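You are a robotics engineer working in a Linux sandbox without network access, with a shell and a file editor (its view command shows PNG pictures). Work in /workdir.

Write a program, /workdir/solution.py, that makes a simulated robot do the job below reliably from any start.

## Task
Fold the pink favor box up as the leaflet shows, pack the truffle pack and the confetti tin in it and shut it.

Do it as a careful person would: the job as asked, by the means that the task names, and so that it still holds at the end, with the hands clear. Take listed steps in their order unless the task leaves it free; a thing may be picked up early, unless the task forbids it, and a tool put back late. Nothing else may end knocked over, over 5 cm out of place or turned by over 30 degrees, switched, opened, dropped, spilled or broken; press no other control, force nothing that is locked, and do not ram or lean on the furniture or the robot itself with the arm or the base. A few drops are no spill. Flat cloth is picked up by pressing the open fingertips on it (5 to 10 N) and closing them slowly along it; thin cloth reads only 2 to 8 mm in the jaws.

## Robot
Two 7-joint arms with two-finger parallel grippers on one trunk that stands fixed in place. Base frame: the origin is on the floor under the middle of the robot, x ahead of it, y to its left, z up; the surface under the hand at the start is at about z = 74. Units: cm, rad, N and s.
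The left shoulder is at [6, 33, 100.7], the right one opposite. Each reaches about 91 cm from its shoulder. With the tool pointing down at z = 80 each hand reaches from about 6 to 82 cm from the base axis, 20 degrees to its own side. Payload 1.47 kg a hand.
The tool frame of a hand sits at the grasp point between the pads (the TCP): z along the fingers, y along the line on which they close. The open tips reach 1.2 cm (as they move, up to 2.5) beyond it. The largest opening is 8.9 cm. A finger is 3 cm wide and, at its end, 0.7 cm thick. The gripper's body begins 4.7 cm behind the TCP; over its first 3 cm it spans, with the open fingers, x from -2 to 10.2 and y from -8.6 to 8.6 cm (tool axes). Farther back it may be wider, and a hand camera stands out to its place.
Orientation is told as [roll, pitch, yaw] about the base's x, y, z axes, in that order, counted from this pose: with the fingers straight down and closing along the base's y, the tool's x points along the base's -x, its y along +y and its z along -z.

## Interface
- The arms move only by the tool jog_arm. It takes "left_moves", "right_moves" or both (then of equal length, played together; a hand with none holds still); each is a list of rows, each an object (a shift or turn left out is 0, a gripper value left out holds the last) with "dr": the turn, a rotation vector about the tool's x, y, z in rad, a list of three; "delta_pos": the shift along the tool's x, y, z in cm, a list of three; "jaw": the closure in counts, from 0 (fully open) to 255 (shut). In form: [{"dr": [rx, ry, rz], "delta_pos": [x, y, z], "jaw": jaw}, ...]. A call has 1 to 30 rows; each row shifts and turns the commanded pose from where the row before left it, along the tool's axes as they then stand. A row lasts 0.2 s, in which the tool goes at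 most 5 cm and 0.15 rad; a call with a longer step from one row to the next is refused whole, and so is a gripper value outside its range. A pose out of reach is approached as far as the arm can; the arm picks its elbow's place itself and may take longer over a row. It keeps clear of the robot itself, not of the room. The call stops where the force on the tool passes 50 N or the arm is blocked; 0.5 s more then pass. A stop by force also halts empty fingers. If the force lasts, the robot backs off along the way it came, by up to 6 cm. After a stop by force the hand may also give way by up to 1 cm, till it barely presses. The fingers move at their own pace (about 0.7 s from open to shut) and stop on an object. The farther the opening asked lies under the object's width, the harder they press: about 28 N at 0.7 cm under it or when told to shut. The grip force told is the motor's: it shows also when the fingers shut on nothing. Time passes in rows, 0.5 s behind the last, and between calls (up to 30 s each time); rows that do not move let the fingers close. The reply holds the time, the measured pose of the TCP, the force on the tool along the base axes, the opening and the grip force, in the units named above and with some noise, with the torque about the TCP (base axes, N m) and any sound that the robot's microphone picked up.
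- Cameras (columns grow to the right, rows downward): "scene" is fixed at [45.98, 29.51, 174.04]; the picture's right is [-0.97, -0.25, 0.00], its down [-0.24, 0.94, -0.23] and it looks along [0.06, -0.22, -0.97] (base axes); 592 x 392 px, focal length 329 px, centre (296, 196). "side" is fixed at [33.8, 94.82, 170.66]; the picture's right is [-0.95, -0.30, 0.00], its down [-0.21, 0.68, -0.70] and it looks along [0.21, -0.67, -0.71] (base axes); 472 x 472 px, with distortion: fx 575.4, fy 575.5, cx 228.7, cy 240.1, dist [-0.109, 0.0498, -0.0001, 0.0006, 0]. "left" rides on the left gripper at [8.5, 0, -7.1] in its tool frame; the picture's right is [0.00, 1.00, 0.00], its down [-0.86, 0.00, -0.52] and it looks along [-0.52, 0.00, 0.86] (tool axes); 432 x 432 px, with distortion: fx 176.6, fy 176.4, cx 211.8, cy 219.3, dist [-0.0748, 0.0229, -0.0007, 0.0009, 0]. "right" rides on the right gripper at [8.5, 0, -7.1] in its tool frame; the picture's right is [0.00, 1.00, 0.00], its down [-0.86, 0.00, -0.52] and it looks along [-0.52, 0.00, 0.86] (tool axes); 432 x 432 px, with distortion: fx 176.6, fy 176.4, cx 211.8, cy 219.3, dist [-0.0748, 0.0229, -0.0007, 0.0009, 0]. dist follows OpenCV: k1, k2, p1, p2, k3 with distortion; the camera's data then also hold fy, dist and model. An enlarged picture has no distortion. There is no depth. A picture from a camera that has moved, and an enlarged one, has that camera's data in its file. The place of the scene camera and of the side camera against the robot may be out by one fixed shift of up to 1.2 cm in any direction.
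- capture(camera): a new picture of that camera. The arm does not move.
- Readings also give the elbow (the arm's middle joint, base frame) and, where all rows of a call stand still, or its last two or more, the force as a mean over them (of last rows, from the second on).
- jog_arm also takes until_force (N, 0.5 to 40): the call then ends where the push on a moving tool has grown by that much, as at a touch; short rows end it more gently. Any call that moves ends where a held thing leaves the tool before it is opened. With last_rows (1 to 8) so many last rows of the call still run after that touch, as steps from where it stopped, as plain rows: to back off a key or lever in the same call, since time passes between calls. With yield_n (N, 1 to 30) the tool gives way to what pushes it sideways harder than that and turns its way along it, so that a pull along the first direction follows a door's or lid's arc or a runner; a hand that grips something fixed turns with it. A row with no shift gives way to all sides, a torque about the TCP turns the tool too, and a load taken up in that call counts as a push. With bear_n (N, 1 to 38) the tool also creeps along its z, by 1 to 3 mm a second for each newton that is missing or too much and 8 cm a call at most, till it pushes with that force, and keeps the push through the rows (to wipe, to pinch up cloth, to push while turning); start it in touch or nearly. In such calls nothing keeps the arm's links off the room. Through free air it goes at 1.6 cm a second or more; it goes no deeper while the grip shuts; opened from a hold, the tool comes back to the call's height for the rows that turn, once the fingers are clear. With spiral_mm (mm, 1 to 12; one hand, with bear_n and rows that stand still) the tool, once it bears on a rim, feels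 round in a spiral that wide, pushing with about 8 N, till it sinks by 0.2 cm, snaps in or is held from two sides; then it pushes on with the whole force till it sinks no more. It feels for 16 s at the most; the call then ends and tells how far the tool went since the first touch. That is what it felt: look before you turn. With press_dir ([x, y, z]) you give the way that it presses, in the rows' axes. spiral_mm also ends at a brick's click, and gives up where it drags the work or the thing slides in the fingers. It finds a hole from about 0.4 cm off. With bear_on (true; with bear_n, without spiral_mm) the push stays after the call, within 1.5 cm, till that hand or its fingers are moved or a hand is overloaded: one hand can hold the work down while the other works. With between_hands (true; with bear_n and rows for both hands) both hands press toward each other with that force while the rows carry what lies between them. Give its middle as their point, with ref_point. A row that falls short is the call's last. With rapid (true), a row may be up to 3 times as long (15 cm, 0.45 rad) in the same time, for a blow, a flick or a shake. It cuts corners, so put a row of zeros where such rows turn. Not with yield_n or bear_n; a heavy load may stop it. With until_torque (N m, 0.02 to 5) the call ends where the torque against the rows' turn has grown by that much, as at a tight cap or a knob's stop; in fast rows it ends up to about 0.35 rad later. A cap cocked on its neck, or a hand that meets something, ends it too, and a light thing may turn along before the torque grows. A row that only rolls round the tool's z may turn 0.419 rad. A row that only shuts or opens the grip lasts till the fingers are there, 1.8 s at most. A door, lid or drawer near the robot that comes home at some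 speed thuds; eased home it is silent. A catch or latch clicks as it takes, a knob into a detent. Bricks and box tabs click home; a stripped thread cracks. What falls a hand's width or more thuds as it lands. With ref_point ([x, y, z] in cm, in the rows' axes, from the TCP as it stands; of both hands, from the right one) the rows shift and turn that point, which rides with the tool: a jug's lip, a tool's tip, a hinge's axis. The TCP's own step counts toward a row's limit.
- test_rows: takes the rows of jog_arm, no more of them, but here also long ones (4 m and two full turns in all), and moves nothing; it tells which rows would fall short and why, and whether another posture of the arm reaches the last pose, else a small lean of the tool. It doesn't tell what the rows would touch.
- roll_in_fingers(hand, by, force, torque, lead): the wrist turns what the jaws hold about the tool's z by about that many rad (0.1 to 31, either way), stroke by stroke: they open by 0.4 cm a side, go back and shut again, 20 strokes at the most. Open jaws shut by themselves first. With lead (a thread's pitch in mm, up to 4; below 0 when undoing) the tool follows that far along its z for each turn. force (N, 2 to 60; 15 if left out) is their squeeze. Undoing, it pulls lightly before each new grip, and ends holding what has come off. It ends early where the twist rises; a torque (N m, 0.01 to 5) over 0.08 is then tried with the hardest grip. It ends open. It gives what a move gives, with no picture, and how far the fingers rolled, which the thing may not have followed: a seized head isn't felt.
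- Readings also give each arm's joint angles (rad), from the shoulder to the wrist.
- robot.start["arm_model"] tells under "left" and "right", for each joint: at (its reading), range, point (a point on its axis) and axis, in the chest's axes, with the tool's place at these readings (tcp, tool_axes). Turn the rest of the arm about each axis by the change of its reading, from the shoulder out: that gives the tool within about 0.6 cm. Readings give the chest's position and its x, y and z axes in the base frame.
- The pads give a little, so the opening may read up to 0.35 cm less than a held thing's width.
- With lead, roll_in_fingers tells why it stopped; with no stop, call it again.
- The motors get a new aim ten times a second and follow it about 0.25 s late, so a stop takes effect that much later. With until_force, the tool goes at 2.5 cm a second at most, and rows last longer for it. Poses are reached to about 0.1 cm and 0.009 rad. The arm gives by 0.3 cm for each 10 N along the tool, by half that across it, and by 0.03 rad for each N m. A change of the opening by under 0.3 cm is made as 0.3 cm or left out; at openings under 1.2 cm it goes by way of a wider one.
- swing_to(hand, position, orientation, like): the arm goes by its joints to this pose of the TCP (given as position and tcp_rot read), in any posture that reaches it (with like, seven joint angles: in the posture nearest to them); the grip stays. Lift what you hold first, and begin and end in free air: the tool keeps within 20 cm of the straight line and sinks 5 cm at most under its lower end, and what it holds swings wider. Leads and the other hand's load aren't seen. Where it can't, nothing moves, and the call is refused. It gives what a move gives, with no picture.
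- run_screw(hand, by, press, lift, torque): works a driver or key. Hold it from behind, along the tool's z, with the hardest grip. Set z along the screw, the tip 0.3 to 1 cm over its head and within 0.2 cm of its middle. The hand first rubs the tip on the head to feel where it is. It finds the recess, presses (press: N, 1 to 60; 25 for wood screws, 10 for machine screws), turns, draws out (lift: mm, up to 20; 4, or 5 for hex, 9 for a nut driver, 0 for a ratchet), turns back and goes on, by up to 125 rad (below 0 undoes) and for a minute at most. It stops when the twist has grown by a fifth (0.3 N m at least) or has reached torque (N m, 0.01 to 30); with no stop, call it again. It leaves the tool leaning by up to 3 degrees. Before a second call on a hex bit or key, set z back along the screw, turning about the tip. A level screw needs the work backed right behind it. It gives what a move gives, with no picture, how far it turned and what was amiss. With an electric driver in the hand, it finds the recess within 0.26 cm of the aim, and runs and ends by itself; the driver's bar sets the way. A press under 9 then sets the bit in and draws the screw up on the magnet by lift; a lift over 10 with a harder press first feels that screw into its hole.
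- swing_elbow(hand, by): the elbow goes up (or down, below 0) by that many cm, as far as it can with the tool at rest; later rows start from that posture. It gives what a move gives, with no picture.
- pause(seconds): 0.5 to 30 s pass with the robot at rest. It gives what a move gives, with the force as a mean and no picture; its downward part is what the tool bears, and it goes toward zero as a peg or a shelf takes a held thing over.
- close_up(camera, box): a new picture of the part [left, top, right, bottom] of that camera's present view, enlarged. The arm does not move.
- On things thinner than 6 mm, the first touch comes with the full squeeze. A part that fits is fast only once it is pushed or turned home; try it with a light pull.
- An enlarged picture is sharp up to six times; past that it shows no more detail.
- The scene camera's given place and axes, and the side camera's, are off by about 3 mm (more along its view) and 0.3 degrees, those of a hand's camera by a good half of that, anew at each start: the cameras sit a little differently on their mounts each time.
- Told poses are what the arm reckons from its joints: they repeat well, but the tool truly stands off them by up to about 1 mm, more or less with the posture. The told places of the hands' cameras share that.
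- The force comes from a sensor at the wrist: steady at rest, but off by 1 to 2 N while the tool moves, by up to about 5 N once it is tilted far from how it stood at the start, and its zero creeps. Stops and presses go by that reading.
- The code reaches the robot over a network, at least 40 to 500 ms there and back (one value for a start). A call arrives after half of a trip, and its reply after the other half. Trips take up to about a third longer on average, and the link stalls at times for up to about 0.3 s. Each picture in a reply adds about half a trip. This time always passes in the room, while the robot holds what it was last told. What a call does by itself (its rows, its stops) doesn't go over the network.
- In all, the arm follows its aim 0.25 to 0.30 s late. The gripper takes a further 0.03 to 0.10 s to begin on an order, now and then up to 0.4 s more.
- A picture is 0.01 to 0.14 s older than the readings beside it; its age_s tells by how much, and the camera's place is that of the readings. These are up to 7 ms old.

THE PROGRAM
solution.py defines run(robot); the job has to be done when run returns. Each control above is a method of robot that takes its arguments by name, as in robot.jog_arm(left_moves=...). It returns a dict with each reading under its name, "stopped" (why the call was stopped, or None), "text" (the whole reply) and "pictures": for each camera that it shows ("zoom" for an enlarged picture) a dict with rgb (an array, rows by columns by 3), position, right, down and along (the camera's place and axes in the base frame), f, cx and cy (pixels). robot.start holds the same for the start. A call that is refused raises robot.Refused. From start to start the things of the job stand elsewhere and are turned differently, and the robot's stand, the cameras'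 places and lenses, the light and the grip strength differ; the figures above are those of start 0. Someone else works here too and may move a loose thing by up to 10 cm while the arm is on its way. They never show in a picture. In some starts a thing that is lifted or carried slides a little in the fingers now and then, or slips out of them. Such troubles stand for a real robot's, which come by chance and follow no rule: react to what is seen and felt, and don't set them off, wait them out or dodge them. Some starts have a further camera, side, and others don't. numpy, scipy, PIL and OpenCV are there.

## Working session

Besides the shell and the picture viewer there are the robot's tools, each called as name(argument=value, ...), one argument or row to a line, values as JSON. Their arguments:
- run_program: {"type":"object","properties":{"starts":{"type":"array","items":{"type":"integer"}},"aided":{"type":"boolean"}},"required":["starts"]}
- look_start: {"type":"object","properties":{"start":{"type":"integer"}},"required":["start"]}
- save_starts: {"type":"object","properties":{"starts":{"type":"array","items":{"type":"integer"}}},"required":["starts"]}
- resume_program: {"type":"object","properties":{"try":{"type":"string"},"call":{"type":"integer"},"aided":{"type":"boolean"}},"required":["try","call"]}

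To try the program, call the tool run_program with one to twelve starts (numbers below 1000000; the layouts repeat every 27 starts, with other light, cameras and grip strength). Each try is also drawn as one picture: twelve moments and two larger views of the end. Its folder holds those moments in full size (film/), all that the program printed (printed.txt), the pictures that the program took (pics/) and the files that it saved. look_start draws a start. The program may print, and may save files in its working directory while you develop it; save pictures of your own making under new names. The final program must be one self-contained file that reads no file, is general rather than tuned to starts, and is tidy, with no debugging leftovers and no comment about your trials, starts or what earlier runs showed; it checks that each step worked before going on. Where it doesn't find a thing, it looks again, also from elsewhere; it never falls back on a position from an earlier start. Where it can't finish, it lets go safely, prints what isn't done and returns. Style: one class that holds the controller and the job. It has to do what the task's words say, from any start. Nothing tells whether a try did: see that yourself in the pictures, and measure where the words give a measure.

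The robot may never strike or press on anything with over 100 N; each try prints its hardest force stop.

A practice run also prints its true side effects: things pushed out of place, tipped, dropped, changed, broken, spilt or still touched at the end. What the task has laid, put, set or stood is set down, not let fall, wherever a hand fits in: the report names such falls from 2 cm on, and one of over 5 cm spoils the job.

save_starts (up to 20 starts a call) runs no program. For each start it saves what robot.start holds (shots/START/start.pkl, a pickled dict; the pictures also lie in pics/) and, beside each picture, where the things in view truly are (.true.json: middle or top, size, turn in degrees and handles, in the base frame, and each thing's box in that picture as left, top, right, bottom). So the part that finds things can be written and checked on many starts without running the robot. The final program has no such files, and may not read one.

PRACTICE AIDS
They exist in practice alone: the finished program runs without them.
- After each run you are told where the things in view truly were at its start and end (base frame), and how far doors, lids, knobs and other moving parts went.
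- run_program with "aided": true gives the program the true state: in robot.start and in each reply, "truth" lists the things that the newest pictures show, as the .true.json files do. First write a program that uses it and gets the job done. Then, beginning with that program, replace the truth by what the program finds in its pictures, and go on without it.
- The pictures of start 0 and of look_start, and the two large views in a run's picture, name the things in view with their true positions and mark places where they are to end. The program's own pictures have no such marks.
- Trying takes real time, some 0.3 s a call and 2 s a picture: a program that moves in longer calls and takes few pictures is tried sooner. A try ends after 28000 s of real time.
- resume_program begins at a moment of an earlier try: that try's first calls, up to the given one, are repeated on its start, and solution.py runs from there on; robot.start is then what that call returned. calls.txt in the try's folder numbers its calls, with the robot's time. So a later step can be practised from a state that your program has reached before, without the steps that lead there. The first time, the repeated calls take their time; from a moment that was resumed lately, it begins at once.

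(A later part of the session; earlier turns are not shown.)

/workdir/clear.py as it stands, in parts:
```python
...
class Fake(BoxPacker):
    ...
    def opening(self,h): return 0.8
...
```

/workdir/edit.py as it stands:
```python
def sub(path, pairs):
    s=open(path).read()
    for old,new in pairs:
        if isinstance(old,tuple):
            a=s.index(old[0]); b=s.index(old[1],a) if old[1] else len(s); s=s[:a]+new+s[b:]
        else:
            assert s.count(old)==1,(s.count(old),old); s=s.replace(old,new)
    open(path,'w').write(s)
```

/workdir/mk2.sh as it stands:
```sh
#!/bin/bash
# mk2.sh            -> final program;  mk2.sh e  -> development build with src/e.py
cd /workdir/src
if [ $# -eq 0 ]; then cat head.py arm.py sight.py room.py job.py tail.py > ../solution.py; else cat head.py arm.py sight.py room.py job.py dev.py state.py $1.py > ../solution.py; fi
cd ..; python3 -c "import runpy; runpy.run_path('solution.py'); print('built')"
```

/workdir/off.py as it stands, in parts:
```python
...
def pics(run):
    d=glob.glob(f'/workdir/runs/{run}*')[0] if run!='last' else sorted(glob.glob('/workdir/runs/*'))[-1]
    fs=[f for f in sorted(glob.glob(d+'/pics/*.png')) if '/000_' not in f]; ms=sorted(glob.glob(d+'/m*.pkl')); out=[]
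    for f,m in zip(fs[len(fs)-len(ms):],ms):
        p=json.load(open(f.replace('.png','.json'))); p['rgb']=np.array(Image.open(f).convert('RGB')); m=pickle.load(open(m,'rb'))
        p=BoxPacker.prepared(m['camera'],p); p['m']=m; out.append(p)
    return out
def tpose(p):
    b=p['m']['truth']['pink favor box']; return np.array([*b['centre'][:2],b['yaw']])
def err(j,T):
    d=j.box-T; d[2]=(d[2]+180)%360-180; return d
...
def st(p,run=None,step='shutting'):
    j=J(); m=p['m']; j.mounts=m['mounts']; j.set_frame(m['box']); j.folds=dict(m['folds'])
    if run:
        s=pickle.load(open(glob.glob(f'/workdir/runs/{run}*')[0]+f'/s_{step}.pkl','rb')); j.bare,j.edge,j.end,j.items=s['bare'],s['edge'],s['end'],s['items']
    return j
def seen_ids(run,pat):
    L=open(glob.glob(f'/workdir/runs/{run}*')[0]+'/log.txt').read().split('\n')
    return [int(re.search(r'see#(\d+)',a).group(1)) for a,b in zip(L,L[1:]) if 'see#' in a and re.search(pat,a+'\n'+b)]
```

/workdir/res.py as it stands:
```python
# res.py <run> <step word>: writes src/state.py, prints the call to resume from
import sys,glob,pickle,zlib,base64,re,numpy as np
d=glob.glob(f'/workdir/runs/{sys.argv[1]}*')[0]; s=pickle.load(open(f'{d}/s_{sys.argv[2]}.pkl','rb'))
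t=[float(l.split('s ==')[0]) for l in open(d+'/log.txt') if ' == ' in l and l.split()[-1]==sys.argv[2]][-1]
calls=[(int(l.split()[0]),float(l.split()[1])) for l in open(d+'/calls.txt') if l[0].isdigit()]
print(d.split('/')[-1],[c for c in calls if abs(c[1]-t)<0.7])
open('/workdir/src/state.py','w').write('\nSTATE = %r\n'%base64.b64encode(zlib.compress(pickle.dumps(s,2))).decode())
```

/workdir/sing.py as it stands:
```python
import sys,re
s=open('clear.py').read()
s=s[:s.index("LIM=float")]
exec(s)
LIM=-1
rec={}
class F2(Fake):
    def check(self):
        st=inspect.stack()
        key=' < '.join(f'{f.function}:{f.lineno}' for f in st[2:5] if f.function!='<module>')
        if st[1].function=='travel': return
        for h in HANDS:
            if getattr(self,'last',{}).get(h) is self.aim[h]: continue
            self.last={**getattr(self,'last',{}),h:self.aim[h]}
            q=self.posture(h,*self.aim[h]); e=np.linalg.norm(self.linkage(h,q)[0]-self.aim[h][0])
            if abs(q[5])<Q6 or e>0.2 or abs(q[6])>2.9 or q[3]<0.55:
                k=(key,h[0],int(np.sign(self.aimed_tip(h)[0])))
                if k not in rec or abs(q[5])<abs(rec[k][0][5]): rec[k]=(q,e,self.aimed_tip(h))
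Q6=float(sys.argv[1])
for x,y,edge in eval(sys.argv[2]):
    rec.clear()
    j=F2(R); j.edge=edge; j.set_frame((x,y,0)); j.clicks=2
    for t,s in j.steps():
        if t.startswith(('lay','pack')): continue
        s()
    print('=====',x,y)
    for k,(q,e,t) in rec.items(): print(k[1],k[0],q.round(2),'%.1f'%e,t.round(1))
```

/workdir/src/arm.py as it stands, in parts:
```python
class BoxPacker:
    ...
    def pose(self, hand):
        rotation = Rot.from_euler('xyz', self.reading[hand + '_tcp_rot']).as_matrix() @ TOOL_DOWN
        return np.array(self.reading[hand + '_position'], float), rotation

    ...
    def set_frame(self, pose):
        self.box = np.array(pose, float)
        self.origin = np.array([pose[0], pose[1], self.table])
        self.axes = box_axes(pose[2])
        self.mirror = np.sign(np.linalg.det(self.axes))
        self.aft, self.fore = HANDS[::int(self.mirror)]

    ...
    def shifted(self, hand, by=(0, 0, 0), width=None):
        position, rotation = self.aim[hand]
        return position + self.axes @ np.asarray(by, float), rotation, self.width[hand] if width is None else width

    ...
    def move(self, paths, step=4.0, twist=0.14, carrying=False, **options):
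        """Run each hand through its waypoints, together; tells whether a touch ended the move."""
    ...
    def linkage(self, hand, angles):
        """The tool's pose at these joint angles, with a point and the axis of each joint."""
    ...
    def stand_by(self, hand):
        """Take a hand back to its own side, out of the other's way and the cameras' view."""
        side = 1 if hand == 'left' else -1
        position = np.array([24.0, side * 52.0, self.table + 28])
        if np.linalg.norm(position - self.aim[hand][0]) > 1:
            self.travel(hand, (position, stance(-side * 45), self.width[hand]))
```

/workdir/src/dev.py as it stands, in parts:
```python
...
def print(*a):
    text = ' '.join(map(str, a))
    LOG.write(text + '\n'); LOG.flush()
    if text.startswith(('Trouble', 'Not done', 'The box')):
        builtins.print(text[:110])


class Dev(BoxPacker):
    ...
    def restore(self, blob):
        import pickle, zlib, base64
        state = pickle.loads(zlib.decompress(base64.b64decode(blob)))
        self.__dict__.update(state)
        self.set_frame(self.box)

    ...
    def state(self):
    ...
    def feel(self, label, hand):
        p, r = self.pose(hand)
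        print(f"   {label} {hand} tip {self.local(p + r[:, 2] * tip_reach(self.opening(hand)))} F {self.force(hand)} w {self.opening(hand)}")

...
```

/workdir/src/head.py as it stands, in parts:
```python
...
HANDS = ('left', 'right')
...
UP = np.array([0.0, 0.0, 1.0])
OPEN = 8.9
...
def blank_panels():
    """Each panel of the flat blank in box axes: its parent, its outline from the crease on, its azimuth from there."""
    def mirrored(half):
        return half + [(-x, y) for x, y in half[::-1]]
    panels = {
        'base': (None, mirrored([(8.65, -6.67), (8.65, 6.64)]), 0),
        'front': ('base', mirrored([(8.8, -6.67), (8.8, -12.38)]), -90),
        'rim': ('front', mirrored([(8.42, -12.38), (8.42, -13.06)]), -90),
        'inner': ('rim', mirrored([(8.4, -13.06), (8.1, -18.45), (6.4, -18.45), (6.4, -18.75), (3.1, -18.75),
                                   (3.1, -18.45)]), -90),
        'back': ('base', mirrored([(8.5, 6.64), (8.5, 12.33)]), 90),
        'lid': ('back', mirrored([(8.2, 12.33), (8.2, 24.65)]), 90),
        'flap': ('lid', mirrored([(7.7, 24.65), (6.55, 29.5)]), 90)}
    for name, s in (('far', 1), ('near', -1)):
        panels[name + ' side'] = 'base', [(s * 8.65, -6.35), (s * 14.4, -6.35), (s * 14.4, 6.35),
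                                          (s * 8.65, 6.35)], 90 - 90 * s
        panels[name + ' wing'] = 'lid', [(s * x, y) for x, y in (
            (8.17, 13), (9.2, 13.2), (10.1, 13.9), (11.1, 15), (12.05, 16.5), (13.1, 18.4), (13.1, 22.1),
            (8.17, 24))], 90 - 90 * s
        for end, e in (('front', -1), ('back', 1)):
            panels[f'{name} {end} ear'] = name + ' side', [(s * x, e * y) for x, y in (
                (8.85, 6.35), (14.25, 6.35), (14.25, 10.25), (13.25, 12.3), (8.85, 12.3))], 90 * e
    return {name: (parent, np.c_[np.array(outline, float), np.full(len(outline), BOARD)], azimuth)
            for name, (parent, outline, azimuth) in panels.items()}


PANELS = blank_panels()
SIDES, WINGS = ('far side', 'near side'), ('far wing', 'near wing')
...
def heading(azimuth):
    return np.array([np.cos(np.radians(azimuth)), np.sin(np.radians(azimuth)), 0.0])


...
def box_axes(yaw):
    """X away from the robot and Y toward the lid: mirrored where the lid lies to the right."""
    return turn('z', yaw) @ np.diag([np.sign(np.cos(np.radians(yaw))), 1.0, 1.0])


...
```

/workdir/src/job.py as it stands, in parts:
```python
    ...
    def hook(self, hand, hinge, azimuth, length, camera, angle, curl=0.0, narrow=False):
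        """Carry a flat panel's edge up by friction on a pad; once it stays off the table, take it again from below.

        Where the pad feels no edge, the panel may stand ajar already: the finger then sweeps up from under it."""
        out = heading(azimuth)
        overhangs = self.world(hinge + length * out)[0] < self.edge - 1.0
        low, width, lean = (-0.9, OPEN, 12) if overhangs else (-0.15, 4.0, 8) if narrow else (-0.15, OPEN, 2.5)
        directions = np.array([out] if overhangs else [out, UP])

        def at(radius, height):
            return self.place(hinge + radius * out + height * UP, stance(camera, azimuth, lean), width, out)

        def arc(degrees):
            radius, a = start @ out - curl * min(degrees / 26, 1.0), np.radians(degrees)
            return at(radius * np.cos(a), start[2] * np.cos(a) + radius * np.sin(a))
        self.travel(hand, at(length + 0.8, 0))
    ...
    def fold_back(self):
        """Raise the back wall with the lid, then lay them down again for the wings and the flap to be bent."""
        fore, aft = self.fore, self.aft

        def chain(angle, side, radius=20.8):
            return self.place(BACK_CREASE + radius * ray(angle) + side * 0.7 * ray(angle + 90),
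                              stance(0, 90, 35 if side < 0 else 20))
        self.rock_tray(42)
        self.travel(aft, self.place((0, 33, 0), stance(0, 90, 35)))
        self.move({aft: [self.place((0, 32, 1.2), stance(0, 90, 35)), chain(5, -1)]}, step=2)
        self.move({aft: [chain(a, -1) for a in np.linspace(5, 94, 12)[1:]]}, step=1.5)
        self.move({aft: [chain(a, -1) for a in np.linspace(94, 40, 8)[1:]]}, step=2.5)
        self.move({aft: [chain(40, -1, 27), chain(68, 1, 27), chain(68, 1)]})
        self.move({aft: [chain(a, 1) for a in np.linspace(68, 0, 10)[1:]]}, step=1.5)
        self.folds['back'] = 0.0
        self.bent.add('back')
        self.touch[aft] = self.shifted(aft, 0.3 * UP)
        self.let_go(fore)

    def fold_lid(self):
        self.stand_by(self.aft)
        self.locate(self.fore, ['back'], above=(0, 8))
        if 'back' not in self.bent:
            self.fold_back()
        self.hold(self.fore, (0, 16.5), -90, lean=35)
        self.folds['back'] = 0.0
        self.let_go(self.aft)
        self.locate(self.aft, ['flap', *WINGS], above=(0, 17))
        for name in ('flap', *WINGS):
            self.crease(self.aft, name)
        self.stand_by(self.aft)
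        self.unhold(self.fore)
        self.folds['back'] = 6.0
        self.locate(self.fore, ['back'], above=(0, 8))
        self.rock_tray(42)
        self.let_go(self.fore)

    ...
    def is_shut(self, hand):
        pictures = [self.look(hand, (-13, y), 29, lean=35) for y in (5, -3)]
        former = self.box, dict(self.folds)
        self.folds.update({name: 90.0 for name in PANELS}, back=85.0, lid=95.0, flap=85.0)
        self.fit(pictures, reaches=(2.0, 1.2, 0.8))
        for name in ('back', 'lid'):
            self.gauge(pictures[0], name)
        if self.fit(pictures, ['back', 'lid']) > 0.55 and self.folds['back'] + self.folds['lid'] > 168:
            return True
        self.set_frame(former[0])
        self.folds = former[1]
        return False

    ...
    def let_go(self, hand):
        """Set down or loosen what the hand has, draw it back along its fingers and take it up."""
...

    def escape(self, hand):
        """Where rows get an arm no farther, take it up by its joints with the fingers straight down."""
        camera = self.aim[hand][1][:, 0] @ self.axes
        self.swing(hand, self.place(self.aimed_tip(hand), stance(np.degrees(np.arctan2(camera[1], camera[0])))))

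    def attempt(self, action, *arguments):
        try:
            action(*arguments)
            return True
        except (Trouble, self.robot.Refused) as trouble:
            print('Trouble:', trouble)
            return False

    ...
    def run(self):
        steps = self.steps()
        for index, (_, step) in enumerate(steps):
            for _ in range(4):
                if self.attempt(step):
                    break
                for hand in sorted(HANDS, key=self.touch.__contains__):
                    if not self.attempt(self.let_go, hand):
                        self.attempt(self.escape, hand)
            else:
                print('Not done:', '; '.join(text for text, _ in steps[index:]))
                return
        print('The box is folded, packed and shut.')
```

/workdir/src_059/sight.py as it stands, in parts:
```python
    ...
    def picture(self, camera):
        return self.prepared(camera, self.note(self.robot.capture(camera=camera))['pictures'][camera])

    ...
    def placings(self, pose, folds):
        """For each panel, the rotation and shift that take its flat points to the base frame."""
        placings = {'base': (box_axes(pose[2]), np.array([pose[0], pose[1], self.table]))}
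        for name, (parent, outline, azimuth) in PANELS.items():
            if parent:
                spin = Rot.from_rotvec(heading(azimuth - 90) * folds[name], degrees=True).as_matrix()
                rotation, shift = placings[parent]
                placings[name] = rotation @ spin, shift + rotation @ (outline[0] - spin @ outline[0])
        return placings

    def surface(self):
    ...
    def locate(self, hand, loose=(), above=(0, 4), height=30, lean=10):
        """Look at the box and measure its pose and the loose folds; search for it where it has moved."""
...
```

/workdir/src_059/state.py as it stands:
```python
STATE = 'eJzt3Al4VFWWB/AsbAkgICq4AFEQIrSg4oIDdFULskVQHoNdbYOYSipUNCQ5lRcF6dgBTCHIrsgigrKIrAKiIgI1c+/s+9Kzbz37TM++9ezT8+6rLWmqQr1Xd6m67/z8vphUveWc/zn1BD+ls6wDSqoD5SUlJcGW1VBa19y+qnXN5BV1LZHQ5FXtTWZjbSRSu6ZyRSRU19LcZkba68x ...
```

```bash
cd /workdir && python3 - <<'EOF'
from edit import sub
sub('src/job.py', [
("""        low, width, lean = (-0.9, OPEN, 12) if overhangs else (-0.15, 4.0, 8) if narrow else (-0.15, OPEN, 2.5)
""","""        if overhangs:
            low, width, lean = (-0.3, 4.6, 11) if narrow else (-0.9, OPEN, 12)
        else:
            low, width, lean = (-0.15, 4.0, 8) if narrow else (-0.15, OPEN, 2.5)
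""")])
EOF
python3 clear.py 2.2 2>&1 | cut -c1-150 | awk '!s[$0]++' | sed -n '/52.3/,$p'; python3 sing.py 0.33 "[(52.3,0,42.5),(51.2,0,34.6)]" | cut -c1-170; python3 res.py 060_start13 flap; cat > src/g.py <<'EOF'


def run(robot):
    j = Dev(robot); j.restore(STATE); j.folds.update(flap=66, **{'far wing': 90})
    for h in HANDS:
        j.width[h] = j.opening(h); j.feel('now', h)
    j.touch[j.fore] = j.shifted(j.fore, 0.9 * UP)
    for hand in (j.aft, j.fore):
        if not j.attempt(j.let_go, hand):
            print('escape', j.attempt(j.escape, hand))
        j.feel('after', hand); print(j.reading[hand + '_joint angles'])
    j.bent.add('back'); j.part = slice(5, 6); j.run()
EOF
./mk2.sh g
```

```text
===== (52.3, 0, 0)
  2.0 fore camera aft finger [ 0.  16.5 -0.5] [-9.2 20.4  3.7] hook:981 < crease:1014
===== 52.3 0
l hook:968 < crease:1014 < fold_sides:1040 [ 0.67  0.34  0.05  2.36 -0.51  0.32  2.77] 0.0 [-10.8   2.    0. ]
l hook:972 < crease:1014 < fold_sides:1040 [ 0.66  0.35  0.05  2.34 -0.49  0.33  2.73] 0.0 [-9.9  2.   0.2]
r rock_tray:1155 < fold_back:1170 < fold_lid:1186 [ 0.54  0.34 -0.01  2.25 -0.62  0.29  1.11] 0.0 [ 0.  -6.3  2.9]
r rock_tray:1157 < fold_back:1170 < fold_lid:1186 [ 0.54  0.35 -0.01  2.25 -0.62  0.29  1.11] 0.0 [ 0.  -6.3  2.9]
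r rock_tray:1160 < fold_back:1170 < fold_lid:1186 [ 0.54  0.35 -0.01  2.25 -0.62  0.29  1.11] 0.0 [ 0.  -6.3  2.9]
r let_go:1292 < fold_back:1180 < fold_lid:1186 [ 0.54  0.3   0.    2.27 -0.59  0.32  1.08] 0.0 [-0.6 -6.3  4.5]
l hook:966 < crease:1014 < fold_lid:1192 [ 0.32  0.01  0.    2.77 -0.34  0.19  2.22] 0.0 [-11.6  20.4   1.2]
l hook:968 < crease:1014 < fold_lid:1192 [ 0.32  0.06 -0.01  2.76 -0.41  0.15  2.28] 0.0 [-11.6  20.4   0.1]
l hook:972 < crease:1014 < fold_lid:1192 [ 0.32  0.07 -0.02  2.74 -0.37  0.16  2.24] 0.0 [-10.7  20.4   0.3]
l hook:973 < crease:1014 < fold_lid:1192 [ 0.32  0.05 -0.01  2.74 -0.34  0.18  2.22] 0.0 [-10.6  20.4   0.8]
l hook:979 < crease:1014 < fold_lid:1192 [ 0.33 -0.04  0.01  2.77 -0.28  0.23  2.18] 0.0 [-11.6  20.4   2.4]
l hook:981 < crease:1014 < fold_lid:1192 [ 0.32  0.03 -0.    2.77 -0.36  0.17  2.24] 0.0 [-11.6  20.4   0.9]
l crease:1015 < fold_lid:1192 [ 0.32 -0.02  0.    2.72  0.45  0.24  1.49] 0.0 [-9.  20.7  3.5]
r rock_tray:1155 < fold_lid:1197 [ 0.54  0.34 -0.01  2.25 -0.62  0.29  1.11] 0.0 [ 0.  -6.3  2.9]
r rock_tray:1157 < fold_lid:1197 [ 0.54  0.35 -0.01  2.25 -0.62  0.29  1.11] 0.0 [ 0.  -6.3  2.9]
r rock_tray:1160 < fold_lid:1197 [ 0.54  0.35 -0.01  2.25 -0.62  0.29  1.11] 0.0 [ 0.  -6.3  2.9]
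r let_go:1292 < fold_lid:1198 [ 0.54  0.3   0.    2.27 -0.59  0.32  1.08] 0.0 [-0.6 -6.3  4.5]
===== 51.2 0
r rock_tray:1155 < fold_back:1170 < fold_lid:1186 [ 0.55  0.32 -0.01  2.28 -0.65  0.29  1.14] 0.0 [ 0.  -6.3  2.9]
r rock_tray:1157 < fold_back:1170 < fold_lid:1186 [ 0.55  0.33 -0.01  2.28 -0.65  0.29  1.15] 0.0 [ 0.  -6.3  2.9]
r rock_tray:1160 < fold_back:1170 < fold_lid:1186 [ 0.55  0.33 -0.01  2.28 -0.65  0.29  1.15] 0.0 [ 0.  -6.3  2.9]
r let_go:1292 < fold_back:1180 < fold_lid:1186 [ 0.54  0.27  0.01  2.3  -0.62  0.32  1.11] 0.0 [-0.6 -6.3  4.5]
l hook:966 < crease:1014 < fold_lid:1192 [ 0.34 -0.01  0.02  2.78 -0.2   0.25  2.12] 0.0 [-11.9  20.4   1.1]
l hook:968 < crease:1014 < fold_lid:1192 [ 0.34  0.03  0.01  2.78 -0.23  0.21  2.15] 0.0 [-11.9  20.4   0.1]
l hook:972 < crease:1014 < fold_lid:1192 [ 0.34  0.05  0.01  2.75 -0.22  0.22  2.12] 0.0 [-11.   20.4   0.3]
l hook:973 < crease:1014 < fold_lid:1192 [ 0.34  0.03  0.01  2.75 -0.2   0.24  2.11] 0.0 [-10.9  20.4   0.8]
l hook:979 < crease:1014 < fold_lid:1192 [ 0.35 -0.06  0.02  2.78 -0.17  0.29  2.09] 0.0 [-11.9  20.4   2.3]
l hook:981 < crease:1014 < fold_lid:1192 [ 0.34  0.    0.01  2.78 -0.21  0.23  2.13] 0.0 [-11.9  20.4   0.7]
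l crease:1015 < fold_lid:1192 [ 0.33 -0.04 -0.    2.73  0.42  0.28  1.51] 0.0 [-9.2 20.7  3.4]
r rock_tray:1155 < fold_lid:1197 [ 0.55  0.32 -0.01  2.28 -0.65  0.29  1.14] 0.0 [ 0.  -6.3  2.9]
r rock_tray:1157 < fold_lid:1197 [ 0.55  0.33 -0.01  2.28 -0.65  0.29  1.15] 0.0 [ 0.  -6.3  2.9]
r rock_tray:1160 < fold_lid:1197 [ 0.55  0.33 -0.01  2.28 -0.65  0.29  1.15] 0.0 [ 0.  -6.3  2.9]
r let_go:1292 < fold_lid:1198 [ 0.54  0.27  0.01  2.3  -0.62  0.32  1.11] 0.0 [-0.6 -6.3  4.5]
060_start13 [(485, 847.6), (486, 848.4)]
built
```

```bash
cd /workdir && python3 - <<'EOF'
from edit import sub
sub('src/job.py', [
("""        if overhangs:
            low, width, lean = (-0.3, 4.6, 11) if narrow else (-0.9, OPEN, 12)
        else:
            low, width, lean = (-0.15, 4.0, 8) if narrow else (-0.15, OPEN, 2.5)
""","""        low, width, lean = (-0.15, 4.3, 8) if narrow else (-0.9, OPEN, 12) if overhangs else (-0.15, OPEN, 2.5)
""")])
EOF
./mk2.sh g
```

```text
built
```

resume_program(
  try="060_start13",
  call=478,
  aided=true,
)

```text
start 13: the program ran to its end; ended at 1003 s after 109 calls; force stops 1, the hardest at 63 N; side effects: none; picture: runs/061_start13/film.png
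truly, at the start (base frame, cm): pink favor box middle [57.5, -6.1, 74.1], turned 10.0 degrees; truffle pack middle [61.3, -30.5, 74.9], turned -75.0 degrees; pink favor box inside top [57.4, -5.9, 74.3], turned 10.0 degrees; confetti tin middle [71.0, 24.3, 74.9], turned -118.0 degrees; pink favor box left front ear middle [47.6, -17.1, 74.1], turned to -0.0 degrees (shut 90.0, open 0.0); pink favor box left side middle [46.1, -8.0, 74.1], turned to -0.0 degrees (shut 90.0, open 0.0); pink favor box wall top middle [59.6, -18.6, 74.1], turned to -0.0 degrees (shut 90.0, open 0.0); pink favor box front wall middle [59.0, -15.5, 74.1], turned to -0.0 degrees (shut 90.0, open 0.0); pink favor box inner wall middle [60.1, -21.7, 74.1], turned to -0.0 degrees (shut 90.0, open 0.0); pink favor box left back ear middle [44.6, 1.2, 74.1], turned to 0.0 degrees (shut 90.0, open 0.0); coupe glass middle [59.1, -41.6, 78.4], turned -90.0 degrees; pink favor box back wall middle [55.9, 3.3, 74.1], turned to -0.0 degrees (shut 90.0, open 0.0); pink favor box right front ear middle [70.3, -13.3, 74.1], turned to -0.0 degrees (shut 90.0, open 0.0); coupe glass middle [56.5, -51.5, 78.4], turned -90.0 degrees; pink favor box left lid wing middle [44.2, 10.8, 74.1], turned to 0.0 degrees (shut 90.0, open 0.0); pink favor box right side middle [68.8, -4.2, 74.1], turned to -0.0 degrees (shut 90.0, open 0.0)
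truly, at the end (base frame, cm): pink favor box middle [54.5, 0.3, 74.1], turned -21.0 degrees; truffle pack middle [65.9, -29.9, 74.9], turned 0.0 degrees; pink favor box inside top [54.5, 0.5, 74.3], turned -21.0 degrees; confetti tin middle [73.4, 16.4, 74.9], turned -116.0 degrees; pink favor box wall top middle [52.2, -5.6, 79.9], turned to 80.6 degrees (shut 90.0, open 0.0); pink favor box inner wall middle [52.4, -5.3, 77.1], turned to 98.6 degrees (shut 90.0, open 0.0); pink favor box front wall middle [52.1, -5.9, 77.0], turned to 89.6 degrees (shut 90.0, open 0.0); pink favor box left front ear middle [46.8, -3.6, 77.1], turned to 89.6 degrees (shut 90.0, open 0.0); pink favor box right front ear middle [57.6, -7.7, 77.1], turned to 89.6 degrees (shut 90.0, open 0.0); pink favor box left side middle [46.3, 3.4, 77.0], turned to 88.8 degrees (shut 90.0, open 0.0); pink favor box right side middle [62.6, -2.8, 77.0], turned to 88.8 degrees (shut 90.0, open 0.0); pink favor box left back ear middle [51.4, 8.7, 77.1], turned to 81.4 degrees (shut 90.0, open 0.0); pink favor box right back ear middle [62.3, 4.6, 77.1], turned to 82.0 degrees (shut 90.0, open 0.0); pink favor box back wall middle [57.8, 9.1, 74.9], turned to 15.0 degrees (shut 90.0, open 0.0); pink favor box left lid wing middle [53.2, 19.6, 79.7], turned to 93.8 degrees (shut 90.0, open 0.0); pink favor box lid middle [60.8, 17.1, 77.7], turned to 4.2 degrees (shut 90.0, open 0.0)
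truly, parts that move: pink favor box left front ear turns from 90 (shut) to 0 (open) degrees: -0 at the start, -27.9 to 143.5 on the way, 89.6 at the end; pink favor box left side turns from 90 (shut) to 0 (open) degrees: -0 at the start, -0.1 to 147.1 on the way, 88.8 at the end; pink favor box wall top turns from 90 (shut) to 0 (open) degrees: -0 at the start, -0.1 to 97 on the way, 80.6 at the end; pink favor box front wall turns from 90 (shut) to 0 (open) degrees: -0 at the start, -0 to 91.2 on the way, 89.6 at the end; pink favor box inner wall turns from 90 (shut) to 0 (open) degrees: -0 at the start, -0.8 to 109.4 on the way, 98.6 at the end; pink favor box left back ear turns from 90 (shut) to 0 (open) degrees: 0 at the start, -27.9 to 144.7 on the way, 81.4 at the end; pink favor box back wall turns from 90 (shut) to 0 (open) degrees: -0 at the start, -0.1 to 80.8 on the way, 15 at the end; pink favor box right front ear turns from 90 (shut) to 0 (open) degrees: -0 at the start, -24.4 to 144.5 on the way, 89.6 at the end
Trouble: a place is out of reach
Trouble: the arm was stopped (left hand): the force on the tool passed its limit at 63 N (the readings are fro
Trouble: a place is out of reach
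Trouble: a place is out of reach
The box is folded, packed and shut.
```

```bash
cd /workdir && grep -vE "^(left_|right_)" runs/061_start13/log.txt | cut -c1-230 | head -40; head -24 runs/061_start13/joints.txt | cut -c1-200
```

```text
      REACH time_s: 841.3
   now left tip [-8.11 21.53  2.91] F [-1.97  0.88 -1.  ] w 3.0
   now right tip [-0.27 16.57  1.29] F [ 0.37 -0.81  3.2 ] w 0.0
      REACH time_s: 842.0
Trouble: a place is out of reach
      STOP stopped (left hand): the force on the tool passed its limit at 63 N (the readings are from after the stop); the commanded pose is now the measured one
Trouble: the arm was stopped (left hand): the force on the tool passed its limit at 63 N (the readings are from after the stop); the commanded pose is now the measured one
escape False
   after left tip [-6.73 22.06  1.01] F [-1.97  0.88 -0.4 ] w 3.0
[-2.794, -0.302, 2.676, 2.574, -1.436, -0.435, 3.037]
   after right tip [-0.3  16.53 14.82] F [-0.5   0.02 -0.5 ] w 0.0
[0.529, 0.517, 0.211, 1.695, 0.661, 0.616, -1.396]
847s == the back wall, wings and flap
      REACH time_s: 848.0
Trouble: a place is out of reach
      REACH time_s: 849.0
Trouble: a place is out of reach
855s == the back wall, wings and flap
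864s see#0 0.94 B=21: bw=16 fw=90 iw=99 lbe=82 lfe=90 llw=36 ls=89 ld=4 lf=66 rbe=82 rfe=90 rlw=92 rs=89 wt=81 err [0.02 0.   0.04] tilt 0
882s see#1 0.49 F=66 FW=94 NW=21: bw=14 ld=1 err [0.33 0.04 1.  ] tilt 15
953s peak F [ 0. -0.  2.]: llw=156 err [0.33 0.04 1.  ] tilt 15
971s see#3 0.50 NW=89: llw=94 err [ 0.45 -0.01  1.33] tilt 15
983s see#4 0.92 B=18: ld=3 err [ 0.09 -0.03  0.06] tilt 0
The box is folded, packed and shut.
841.3 __init__<<module><_run_code<_run_module_as_main [[-3.079,-0.3,2.859,2.58,-1.546,-0.576,3.079],[0.501,0.777,0.283,1.686,0.803,0.394,-1.639],[-2.0,0.8,-1.0],[0.4,-0.8,3.2]]
842.0 let_go<<module><_run_code [[-3.079,-0.3,2.859,2.58,-1.546,-0.576,3.079],[0.501,0.777,0.283,1.686,0.803,0.394,-1.639],[-2.1,0.9,-1.1],[0.3,-0.9,3.1]]
843.6 swing<escape<<module><_run_code [[-2.794,-0.302,2.676,2.574,-1.436,-0.435,3.037],[0.501,0.777,0.284,1.686,0.803,0.396,-1.639],[-2.0,0.8,-0.4],[1.3,0.4,2.2]]
844.8 unhold<let_go<<module> [[-2.789,-0.297,2.674,2.587,-1.4,-0.435,3.002],[0.501,0.759,0.281,1.695,0.796,0.407,-1.627],[0.2,-0.2,0.9],[0.0,0.3,-0.1]]
845.8 unhold<let_go<<module> [[-2.789,-0.297,2.674,2.587,-1.401,-0.436,3.002],[0.503,0.744,0.276,1.696,0.789,0.417,-1.614],[-0.1,-0.6,1.3],[0.1,0.1,-0.4]]
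847.2 rise<unhold<let_go [[-2.789,-0.297,2.674,2.587,-1.403,-0.435,3.005],[0.529,0.517,0.211,1.695,0.661,0.616,-1.396],[-0.2,-0.7,1.2],[-0.5,0.0,-0.5]]
848.0 rise<travel<stand_by<fold_lid [[-3.063,-0.239,2.946,2.576,-1.508,-0.353,3.079],[0.527,0.517,0.213,1.695,0.663,0.616,-1.398],[-0.9,0.0,-0.4],[-0.4,0.2,0.1]]
849.0 let_go<<module> [[-3.063,-0.204,2.934,2.601,-1.517,-0.354,3.075],[0.527,0.517,0.213,1.695,0.663,0.616,-1.398],[-0.8,-0.1,-0.5],[-0.1,0.2,0.2]]
853.5 swing<escape<<module> [[0.257,-0.122,0.007,2.337,0.002,0.929,1.817],[0.527,0.517,0.213,1.695,0.663,0.616,-1.398],[-0.9,-0.2,-0.7],[0.4,0.3,0.4]]
854.7 swing<escape [[0.255,-0.122,0.009,2.337,0.002,0.929,1.817],[0.527,0.517,0.213,1.695,0.663,0.616,-1.398],[-0.9,-0.2,-0.5],[0.3,0.2,0.5]]
859.0 swing<travel<stand_by<fold_lid [[-0.487,-0.794,-0.234,2.522,-0.169,1.401,-1.41],[0.527,0.517,0.213,1.695,0.663,0.616,-1.398],[-1.0,-0.2,-0.6],[-0.2,-0.2,0.1]]
862.4 swing<travel<look<locate<locate<fold_lid [[-0.487,-0.792,-0.234,2.522,-0.169,1.401,-1.408],[0.761,0.271,0.084,1.768,-0.175,0.99,0.894],[-1.0,-0.3,-0.6],[-0.1,-0.1,0.0]]
863.5 wait<look<locate<locate<fold_lid [[-0.487,-0.792,-0.234,2.522,-0.169,1.401,-1.408],[0.761,0.272,0.084,1.768,-0.176,0.99,0.894],[-1.1,-0.4,-0.6],[-0.1,-0.4,-0.1]]
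866.9 swing<travel<hold<fold_lid [[-0.485,-0.792,-0.234,2.522,-0.169,1.401,-1.408],[0.471,0.471,0.199,1.785,0.569,0.435,-1.045],[-0.8,-0.2,-0.8],[0.0,0.1,0.2]]
867.9 hold<fold_lid [[-0.487,-0.792,-0.234,2.522,-0.169,1.401,-1.408],[0.482,0.639,0.234,1.709,0.579,0.33,-1.08],[-1.2,-0.3,-0.5],[0.3,0.7,0.7]]
871.4 hold<fold_lid [[-0.485,-0.792,-0.234,2.522,-0.169,1.401,-1.408],[0.497,0.84,0.26,1.592,0.569,0.243,-1.105],[-1.0,-0.2,-0.7],[-0.2,0.2,0.2]]
873.4 hold<fold_lid [[-0.485,-0.792,-0.234,2.522,-0.169,1.401,-1.408],[0.492,0.866,0.271,1.581,0.569,0.227,-1.115],[-1.0,-0.2,-0.8],[0.2,0.0,1.2]]
874.8 steer<hold<fold_lid [[-0.485,-0.792,-0.234,2.522,-0.169,1.401,-1.408],[0.485,0.873,0.279,1.578,0.569,0.215,-1.122],[-0.9,-0.4,-0.7],[-5.2,-4.4,15.2]]
875.8 steer<hold<fold_lid [[-0.485,-0.792,-0.234,2.522,-0.169,1.401,-1.408],[0.475,0.873,0.295,1.587,0.574,0.197,-1.138],[-1.0,-0.1,-0.8],[-3.3,-2.4,19.8]]
876.5 steer<hold<fold_lid [[-0.485,-0.792,-0.234,2.522,-0.169,1.401,-1.408],[0.468,0.873,0.305,1.593,0.576,0.183,-1.147],[-0.9,-0.3,-0.7],[-0.8,-0.7,20.7]]
877.3 steer<hold<fold_lid [[-0.485,-0.792,-0.234,2.522,-0.169,1.401,-1.408],[0.463,0.874,0.312,1.595,0.578,0.18,-1.152],[-1.0,-0.2,-0.8],[-2.0,-0.5,24.1]]
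878.1 steer<hold<fold_lid [[-0.485,-0.792,-0.234,2.522,-0.169,1.401,-1.408],[0.461,0.874,0.316,1.597,0.578,0.175,-1.154],[-1.0,-0.2,-0.7],[-0.3,0.4,23.5]]
878.9 steer<hold<fold_lid [[-0.485,-0.792,-0.234,2.522,-0.169,1.401,-1.408],[0.461,0.874,0.316,1.597,0.578,0.175,-1.154],[-0.9,-0.2,-0.8],[-1.1,-0.1,24.9]]
881.1 swing<travel<look<locate<locate<fold_lid [[0.241,-0.009,0.042,2.136,0.019,0.84,-0.094],[0.461,0.874,0.316,1.597,0.579,0.173,-1.154],[-0.9,-0.7,-0.3],[-0.9,0.2,24.6]]
```

```bash
cd /workdir && python3 - <<'EOF'
from edit import sub
sub('src/head.py', [
("""'base': (None, mirrored([(8.65, -6.67), (8.65, 6.64)]), 0),""","""'base': (None, mirrored([(8.65, 6.64), (8.65, -6.67)]), -90),"""),
("""'back': ('base', mirrored""","""'back': (None, mirrored"""),
('''    """Each panel of the flat blank in box axes: its parent, its outline from the crease on, its azimuth from there."""''',
'''    """Each panel of the flat blank in box axes: its parent, its outline from the crease on, its azimuth from there.

    The base and the back wall both turn about the crease between them, which stays on the table."""'''),
])
sub('src/sight.py', [
(("        placings = {'base': (box_axes", "        return placings\n"),
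"""        level, placings = (box_axes(pose[2]), np.array([pose[0], pose[1], self.table])), {}
        for name, (parent, outline, azimuth) in PANELS.items():
            spin = Rot.from_rotvec(heading(azimuth - 90) * folds[name], degrees=True).as_matrix()
            rotation, shift = placings.get(parent, level)
            placings[name] = rotation @ spin, shift + rotation @ (outline[0] - spin @ outline[0])
""")])
sub('src/job.py', [
("""        self.folds['back'] = 0.0
        self.let_go(self.aft)
        self.locate(self.aft, ['flap', *WINGS], above=(0, 17))
""","""        self.folds.update(base=max(self.folds['back'], 8.0), back=0.0)
        self.let_go(self.aft)
        self.locate(self.aft, ['base', 'flap', *WINGS], above=(0, 17))
"""),
("""        self.folds['back'] = 6.0
""","""        self.folds.update(base=0.0, back=self.folds['base'])
"""),
("""    def fold_lid(self):
        self.stand_by(self.aft)
""","""    def fold_lid(self):
        self.stand_by(self.aft)
        self.folds['base'] = 0.0
"""),
("for name in PANELS}, back=85.0,","for name in PANELS}, base=0.0, back=85.0,"),
(("    def escape(self", "    def attempt(self"),
'''    def unwind(self, hand):
        """Where an arm gets no farther at its joints' limits, turn its last joint back as the hand goes up."""
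        angles = np.array(self.reading[hand + '_joint angles'])
        axis = self.linkage(hand, angles)[3][-1]
        position, rotation, width = self.shifted(hand, 3 * UP)
        self.move({hand: (position, Rot.from_rotvec(-0.15 * angles[-1] * axis).as_matrix() @ rotation, width)}, step=1.0)

'''),
("""                    if not self.attempt(self.let_go, hand):
                        self.attempt(self.escape, hand)
""","""                    self.retreat(hand)
"""),
("""    def attempt(self, action""","""    def retreat(self, hand):
        for _ in range(4):
            if self.attempt(self.let_go, hand):
                return
            self.attempt(self.unwind, hand)

    def attempt(self, action"""),
])
EOF
grep -n "return placings" src/sight.py; grep -n "def attempt" src/job.py; cat > t4.py <<'EOF'
from off import *
for run in ('060_start4','060_start13','061_start13','060_start1','060_start2','060_start8'):
    P=pics(run)
    for i in seen_ids(run,r'F=\S+ FW='):
        p=P[i]; j=st(p); j.set_frame(P[i-1]['m']['box']); j.folds.update(base=8.); j.touch={'a':1}; j.look=lambda *a,**k:p
        f=j.fit; j.fit=lambda *a,**k:(setattr(j,'met',f(*a,**k)),j.met)[1]
        j.locate('left',['base','flap',*WINGS]); print(run,i,round(j.met,2),err(j,tpose(p)),[round(j.folds[k]) for k in ('base','flap',*WINGS)],p['m']['truth']['pink favor box']['tilt'])
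EOF
python3 t4.py
cat > src/g.py <<'EOF'


def run(robot):
    j = Dev(robot); j.restore(STATE); j.folds.update(flap=66, **{'far wing': 90})
    for h in HANDS:
        j.width[h] = j.opening(h); j.feel('now', h)
    j.touch[j.fore] = j.shifted(j.fore, 0.9 * UP)
    for hand in (j.aft, j.fore):
        j.retreat(hand)
        j.feel('after', hand); print(j.reading[hand + '_joint angles'])
    j.stand_by(j.aft); j.picture('scene'); print(j.state())
EOF
./mk2.sh g
```

```text
37:        return placings
577:    def attempt(self, action, *arguments):
060_start4 33 0.96 [-0.18 -0.29 -0.89] [1, 2, 2, -1] 0
060_start4 34 0.68 [ 0.02 -0.2  -0.71] [10, 3, 1, 2] 9
060_start13 33 0.97 [ 0.01  0.05 -0.34] [4, 2, 2, 1] 0
060_start13 34 0.65 [ 0.01  0.03 -0.6 ] [9, 3, 2, 1] 7
061_start13 0 0.71 [-0.16 -0.02  0.93] [4, 42, 40, 10] 0
builtTraceback (most recent call last):
  File "/workdir/t4.py", line 7, in <module>
    j.locate('left',['base','flap',*WINGS]); print(run,i,round(j.met,2),err(j,tpose(p)),[round(j.folds[k]) for k in ('base','flap',*WINGS)],p['m']['truth']['pink favor box']['tilt'])
    ~~~~~~~~^^^^^^^^^^^^^^^^^^^^^^^^^^^^^^^
  File "<string>", line 597, in locate
off.Trouble: the box has moved
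```

resume_program(
  try="060_start13",
  call=478,
  aided=true,
)

```text
start 13: the program ran to its end; ended at 858 s after 10 calls; force stops 0; side effects: none; picture: runs/062_start13/film.png
truly, at the start (base frame, cm): pink favor box middle [57.5, -6.1, 74.1], turned 10.0 degrees; truffle pack middle [61.3, -30.5, 74.9], turned -75.0 degrees; pink favor box inside top [57.4, -5.9, 74.3], turned 10.0 degrees; confetti tin middle [71.0, 24.3, 74.9], turned -118.0 degrees; pink favor box left front ear middle [47.6, -17.1, 74.1], turned to -0.0 degrees (shut 90.0, open 0.0); pink favor box left side middle [46.1, -8.0, 74.1], turned to -0.0 degrees (shut 90.0, open 0.0); pink favor box wall top middle [59.6, -18.6, 74.1], turned to -0.0 degrees (shut 90.0, open 0.0); pink favor box front wall middle [59.0, -15.5, 74.1], turned to -0.0 degrees (shut 90.0, open 0.0); pink favor box inner wall middle [60.1, -21.7, 74.1], turned to -0.0 degrees (shut 90.0, open 0.0); pink favor box left back ear middle [44.6, 1.2, 74.1], turned to 0.0 degrees (shut 90.0, open 0.0); coupe glass middle [59.1, -41.6, 78.4], turned -90.0 degrees; pink favor box back wall middle [55.9, 3.3, 74.1], turned to -0.0 degrees (shut 90.0, open 0.0); pink favor box right front ear middle [70.3, -13.3, 74.1], turned to -0.0 degrees (shut 90.0, open 0.0); coupe glass middle [56.5, -51.5, 78.4], turned -90.0 degrees; pink favor box left lid wing middle [44.2, 10.8, 74.1], turned to 0.0 degrees (shut 90.0, open 0.0); pink favor box right side middle [68.8, -4.2, 74.1], turned to -0.0 degrees (shut 90.0, open 0.0)
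truly, at the end (base frame, cm): pink favor box middle [52.8, 0.3, 74.1], turned -2.0 degrees; truffle pack middle [65.9, -29.9, 74.9], turned 0.0 degrees; pink favor box inside top [52.8, 0.5, 74.3], turned -2.0 degrees; confetti tin middle [73.4, 16.4, 74.9], turned -116.0 degrees; pink favor box lid flap middle [53.6, 25.4, 79.3], turned to 65.7 degrees (shut 90.0, open 0.0); pink favor box lid middle [53.4, 18.7, 75.9], turned to 1.9 degrees (shut 90.0, open 0.0); pink favor box right lid wing middle [61.5, 18.4, 78.1], turned to 92.3 degrees (shut 90.0, open 0.0); pink favor box left lid wing middle [43.5, 19.1, 77.2], turned to 36.1 degrees (shut 90.0, open 0.0); pink favor box left back ear middle [47.2, 7.2, 77.1], turned to 81.6 degrees (shut 90.0, open 0.0); pink favor box back wall middle [53.1, 9.8, 74.5], turned to 7.7 degrees (shut 90.0, open 0.0); pink favor box right back ear middle [58.8, 6.9, 77.1], turned to 82.3 degrees (shut 90.0, open 0.0); pink favor box left side middle [44.1, 0.6, 77.0], turned to 88.8 degrees (shut 90.0, open 0.0); pink favor box right side middle [61.5, 0.1, 77.0], turned to 88.8 degrees (shut 90.0, open 0.0); pink favor box wall top middle [52.6, -6.0, 79.9], turned to 80.6 degrees (shut 90.0, open 0.0); pink favor box inner wall middle [52.7, -5.6, 77.1], turned to 98.6 degrees (shut 90.0, open 0.0); pink favor box front wall middle [52.6, -6.3, 77.0], turned to 89.6 degrees (shut 90.0, open 0.0)
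truly, parts that move: pink favor box left front ear turns from 90 (shut) to 0 (open) degrees: -0 at the start, -0 to -0 on the way, -0 at the end; pink favor box left side turns from 90 (shut) to 0 (open) degrees: -0 at the start, -0 to 88.8 on the way, 88.8 at the end; pink favor box wall top turns from 90 (shut) to 0 (open) degrees: -0 at the start, -0 to 80.6 on the way, 80.6 at the end; pink favor box front wall turns from 90 (shut) to 0 (open) degrees: -0 at the start, -0 to 89.6 on the way, 89.6 at the end; pink favor box inner wall turns from 90 (shut) to 0 (open) degrees: -0 at the start, -0 to 98.6 on the way, 98.6 at the end; pink favor box left back ear turns from 90 (shut) to 0 (open) degrees: 0 at the start, 0 to 81.7 on the way, 81.6 at the end; pink favor box back wall turns from 90 (shut) to 0 (open) degrees: -0 at the start, -0 to 7.7 on the way, 7.7 at the end; pink favor box right front ear turns from 90 (shut) to 0 (open) degrees: -0 at the start, -0 to -0 on the way, -0 at the end
Trouble: a place is out of reach
```

```bash
cd /workdir && ./mk2.sh e
```

```text
built
```

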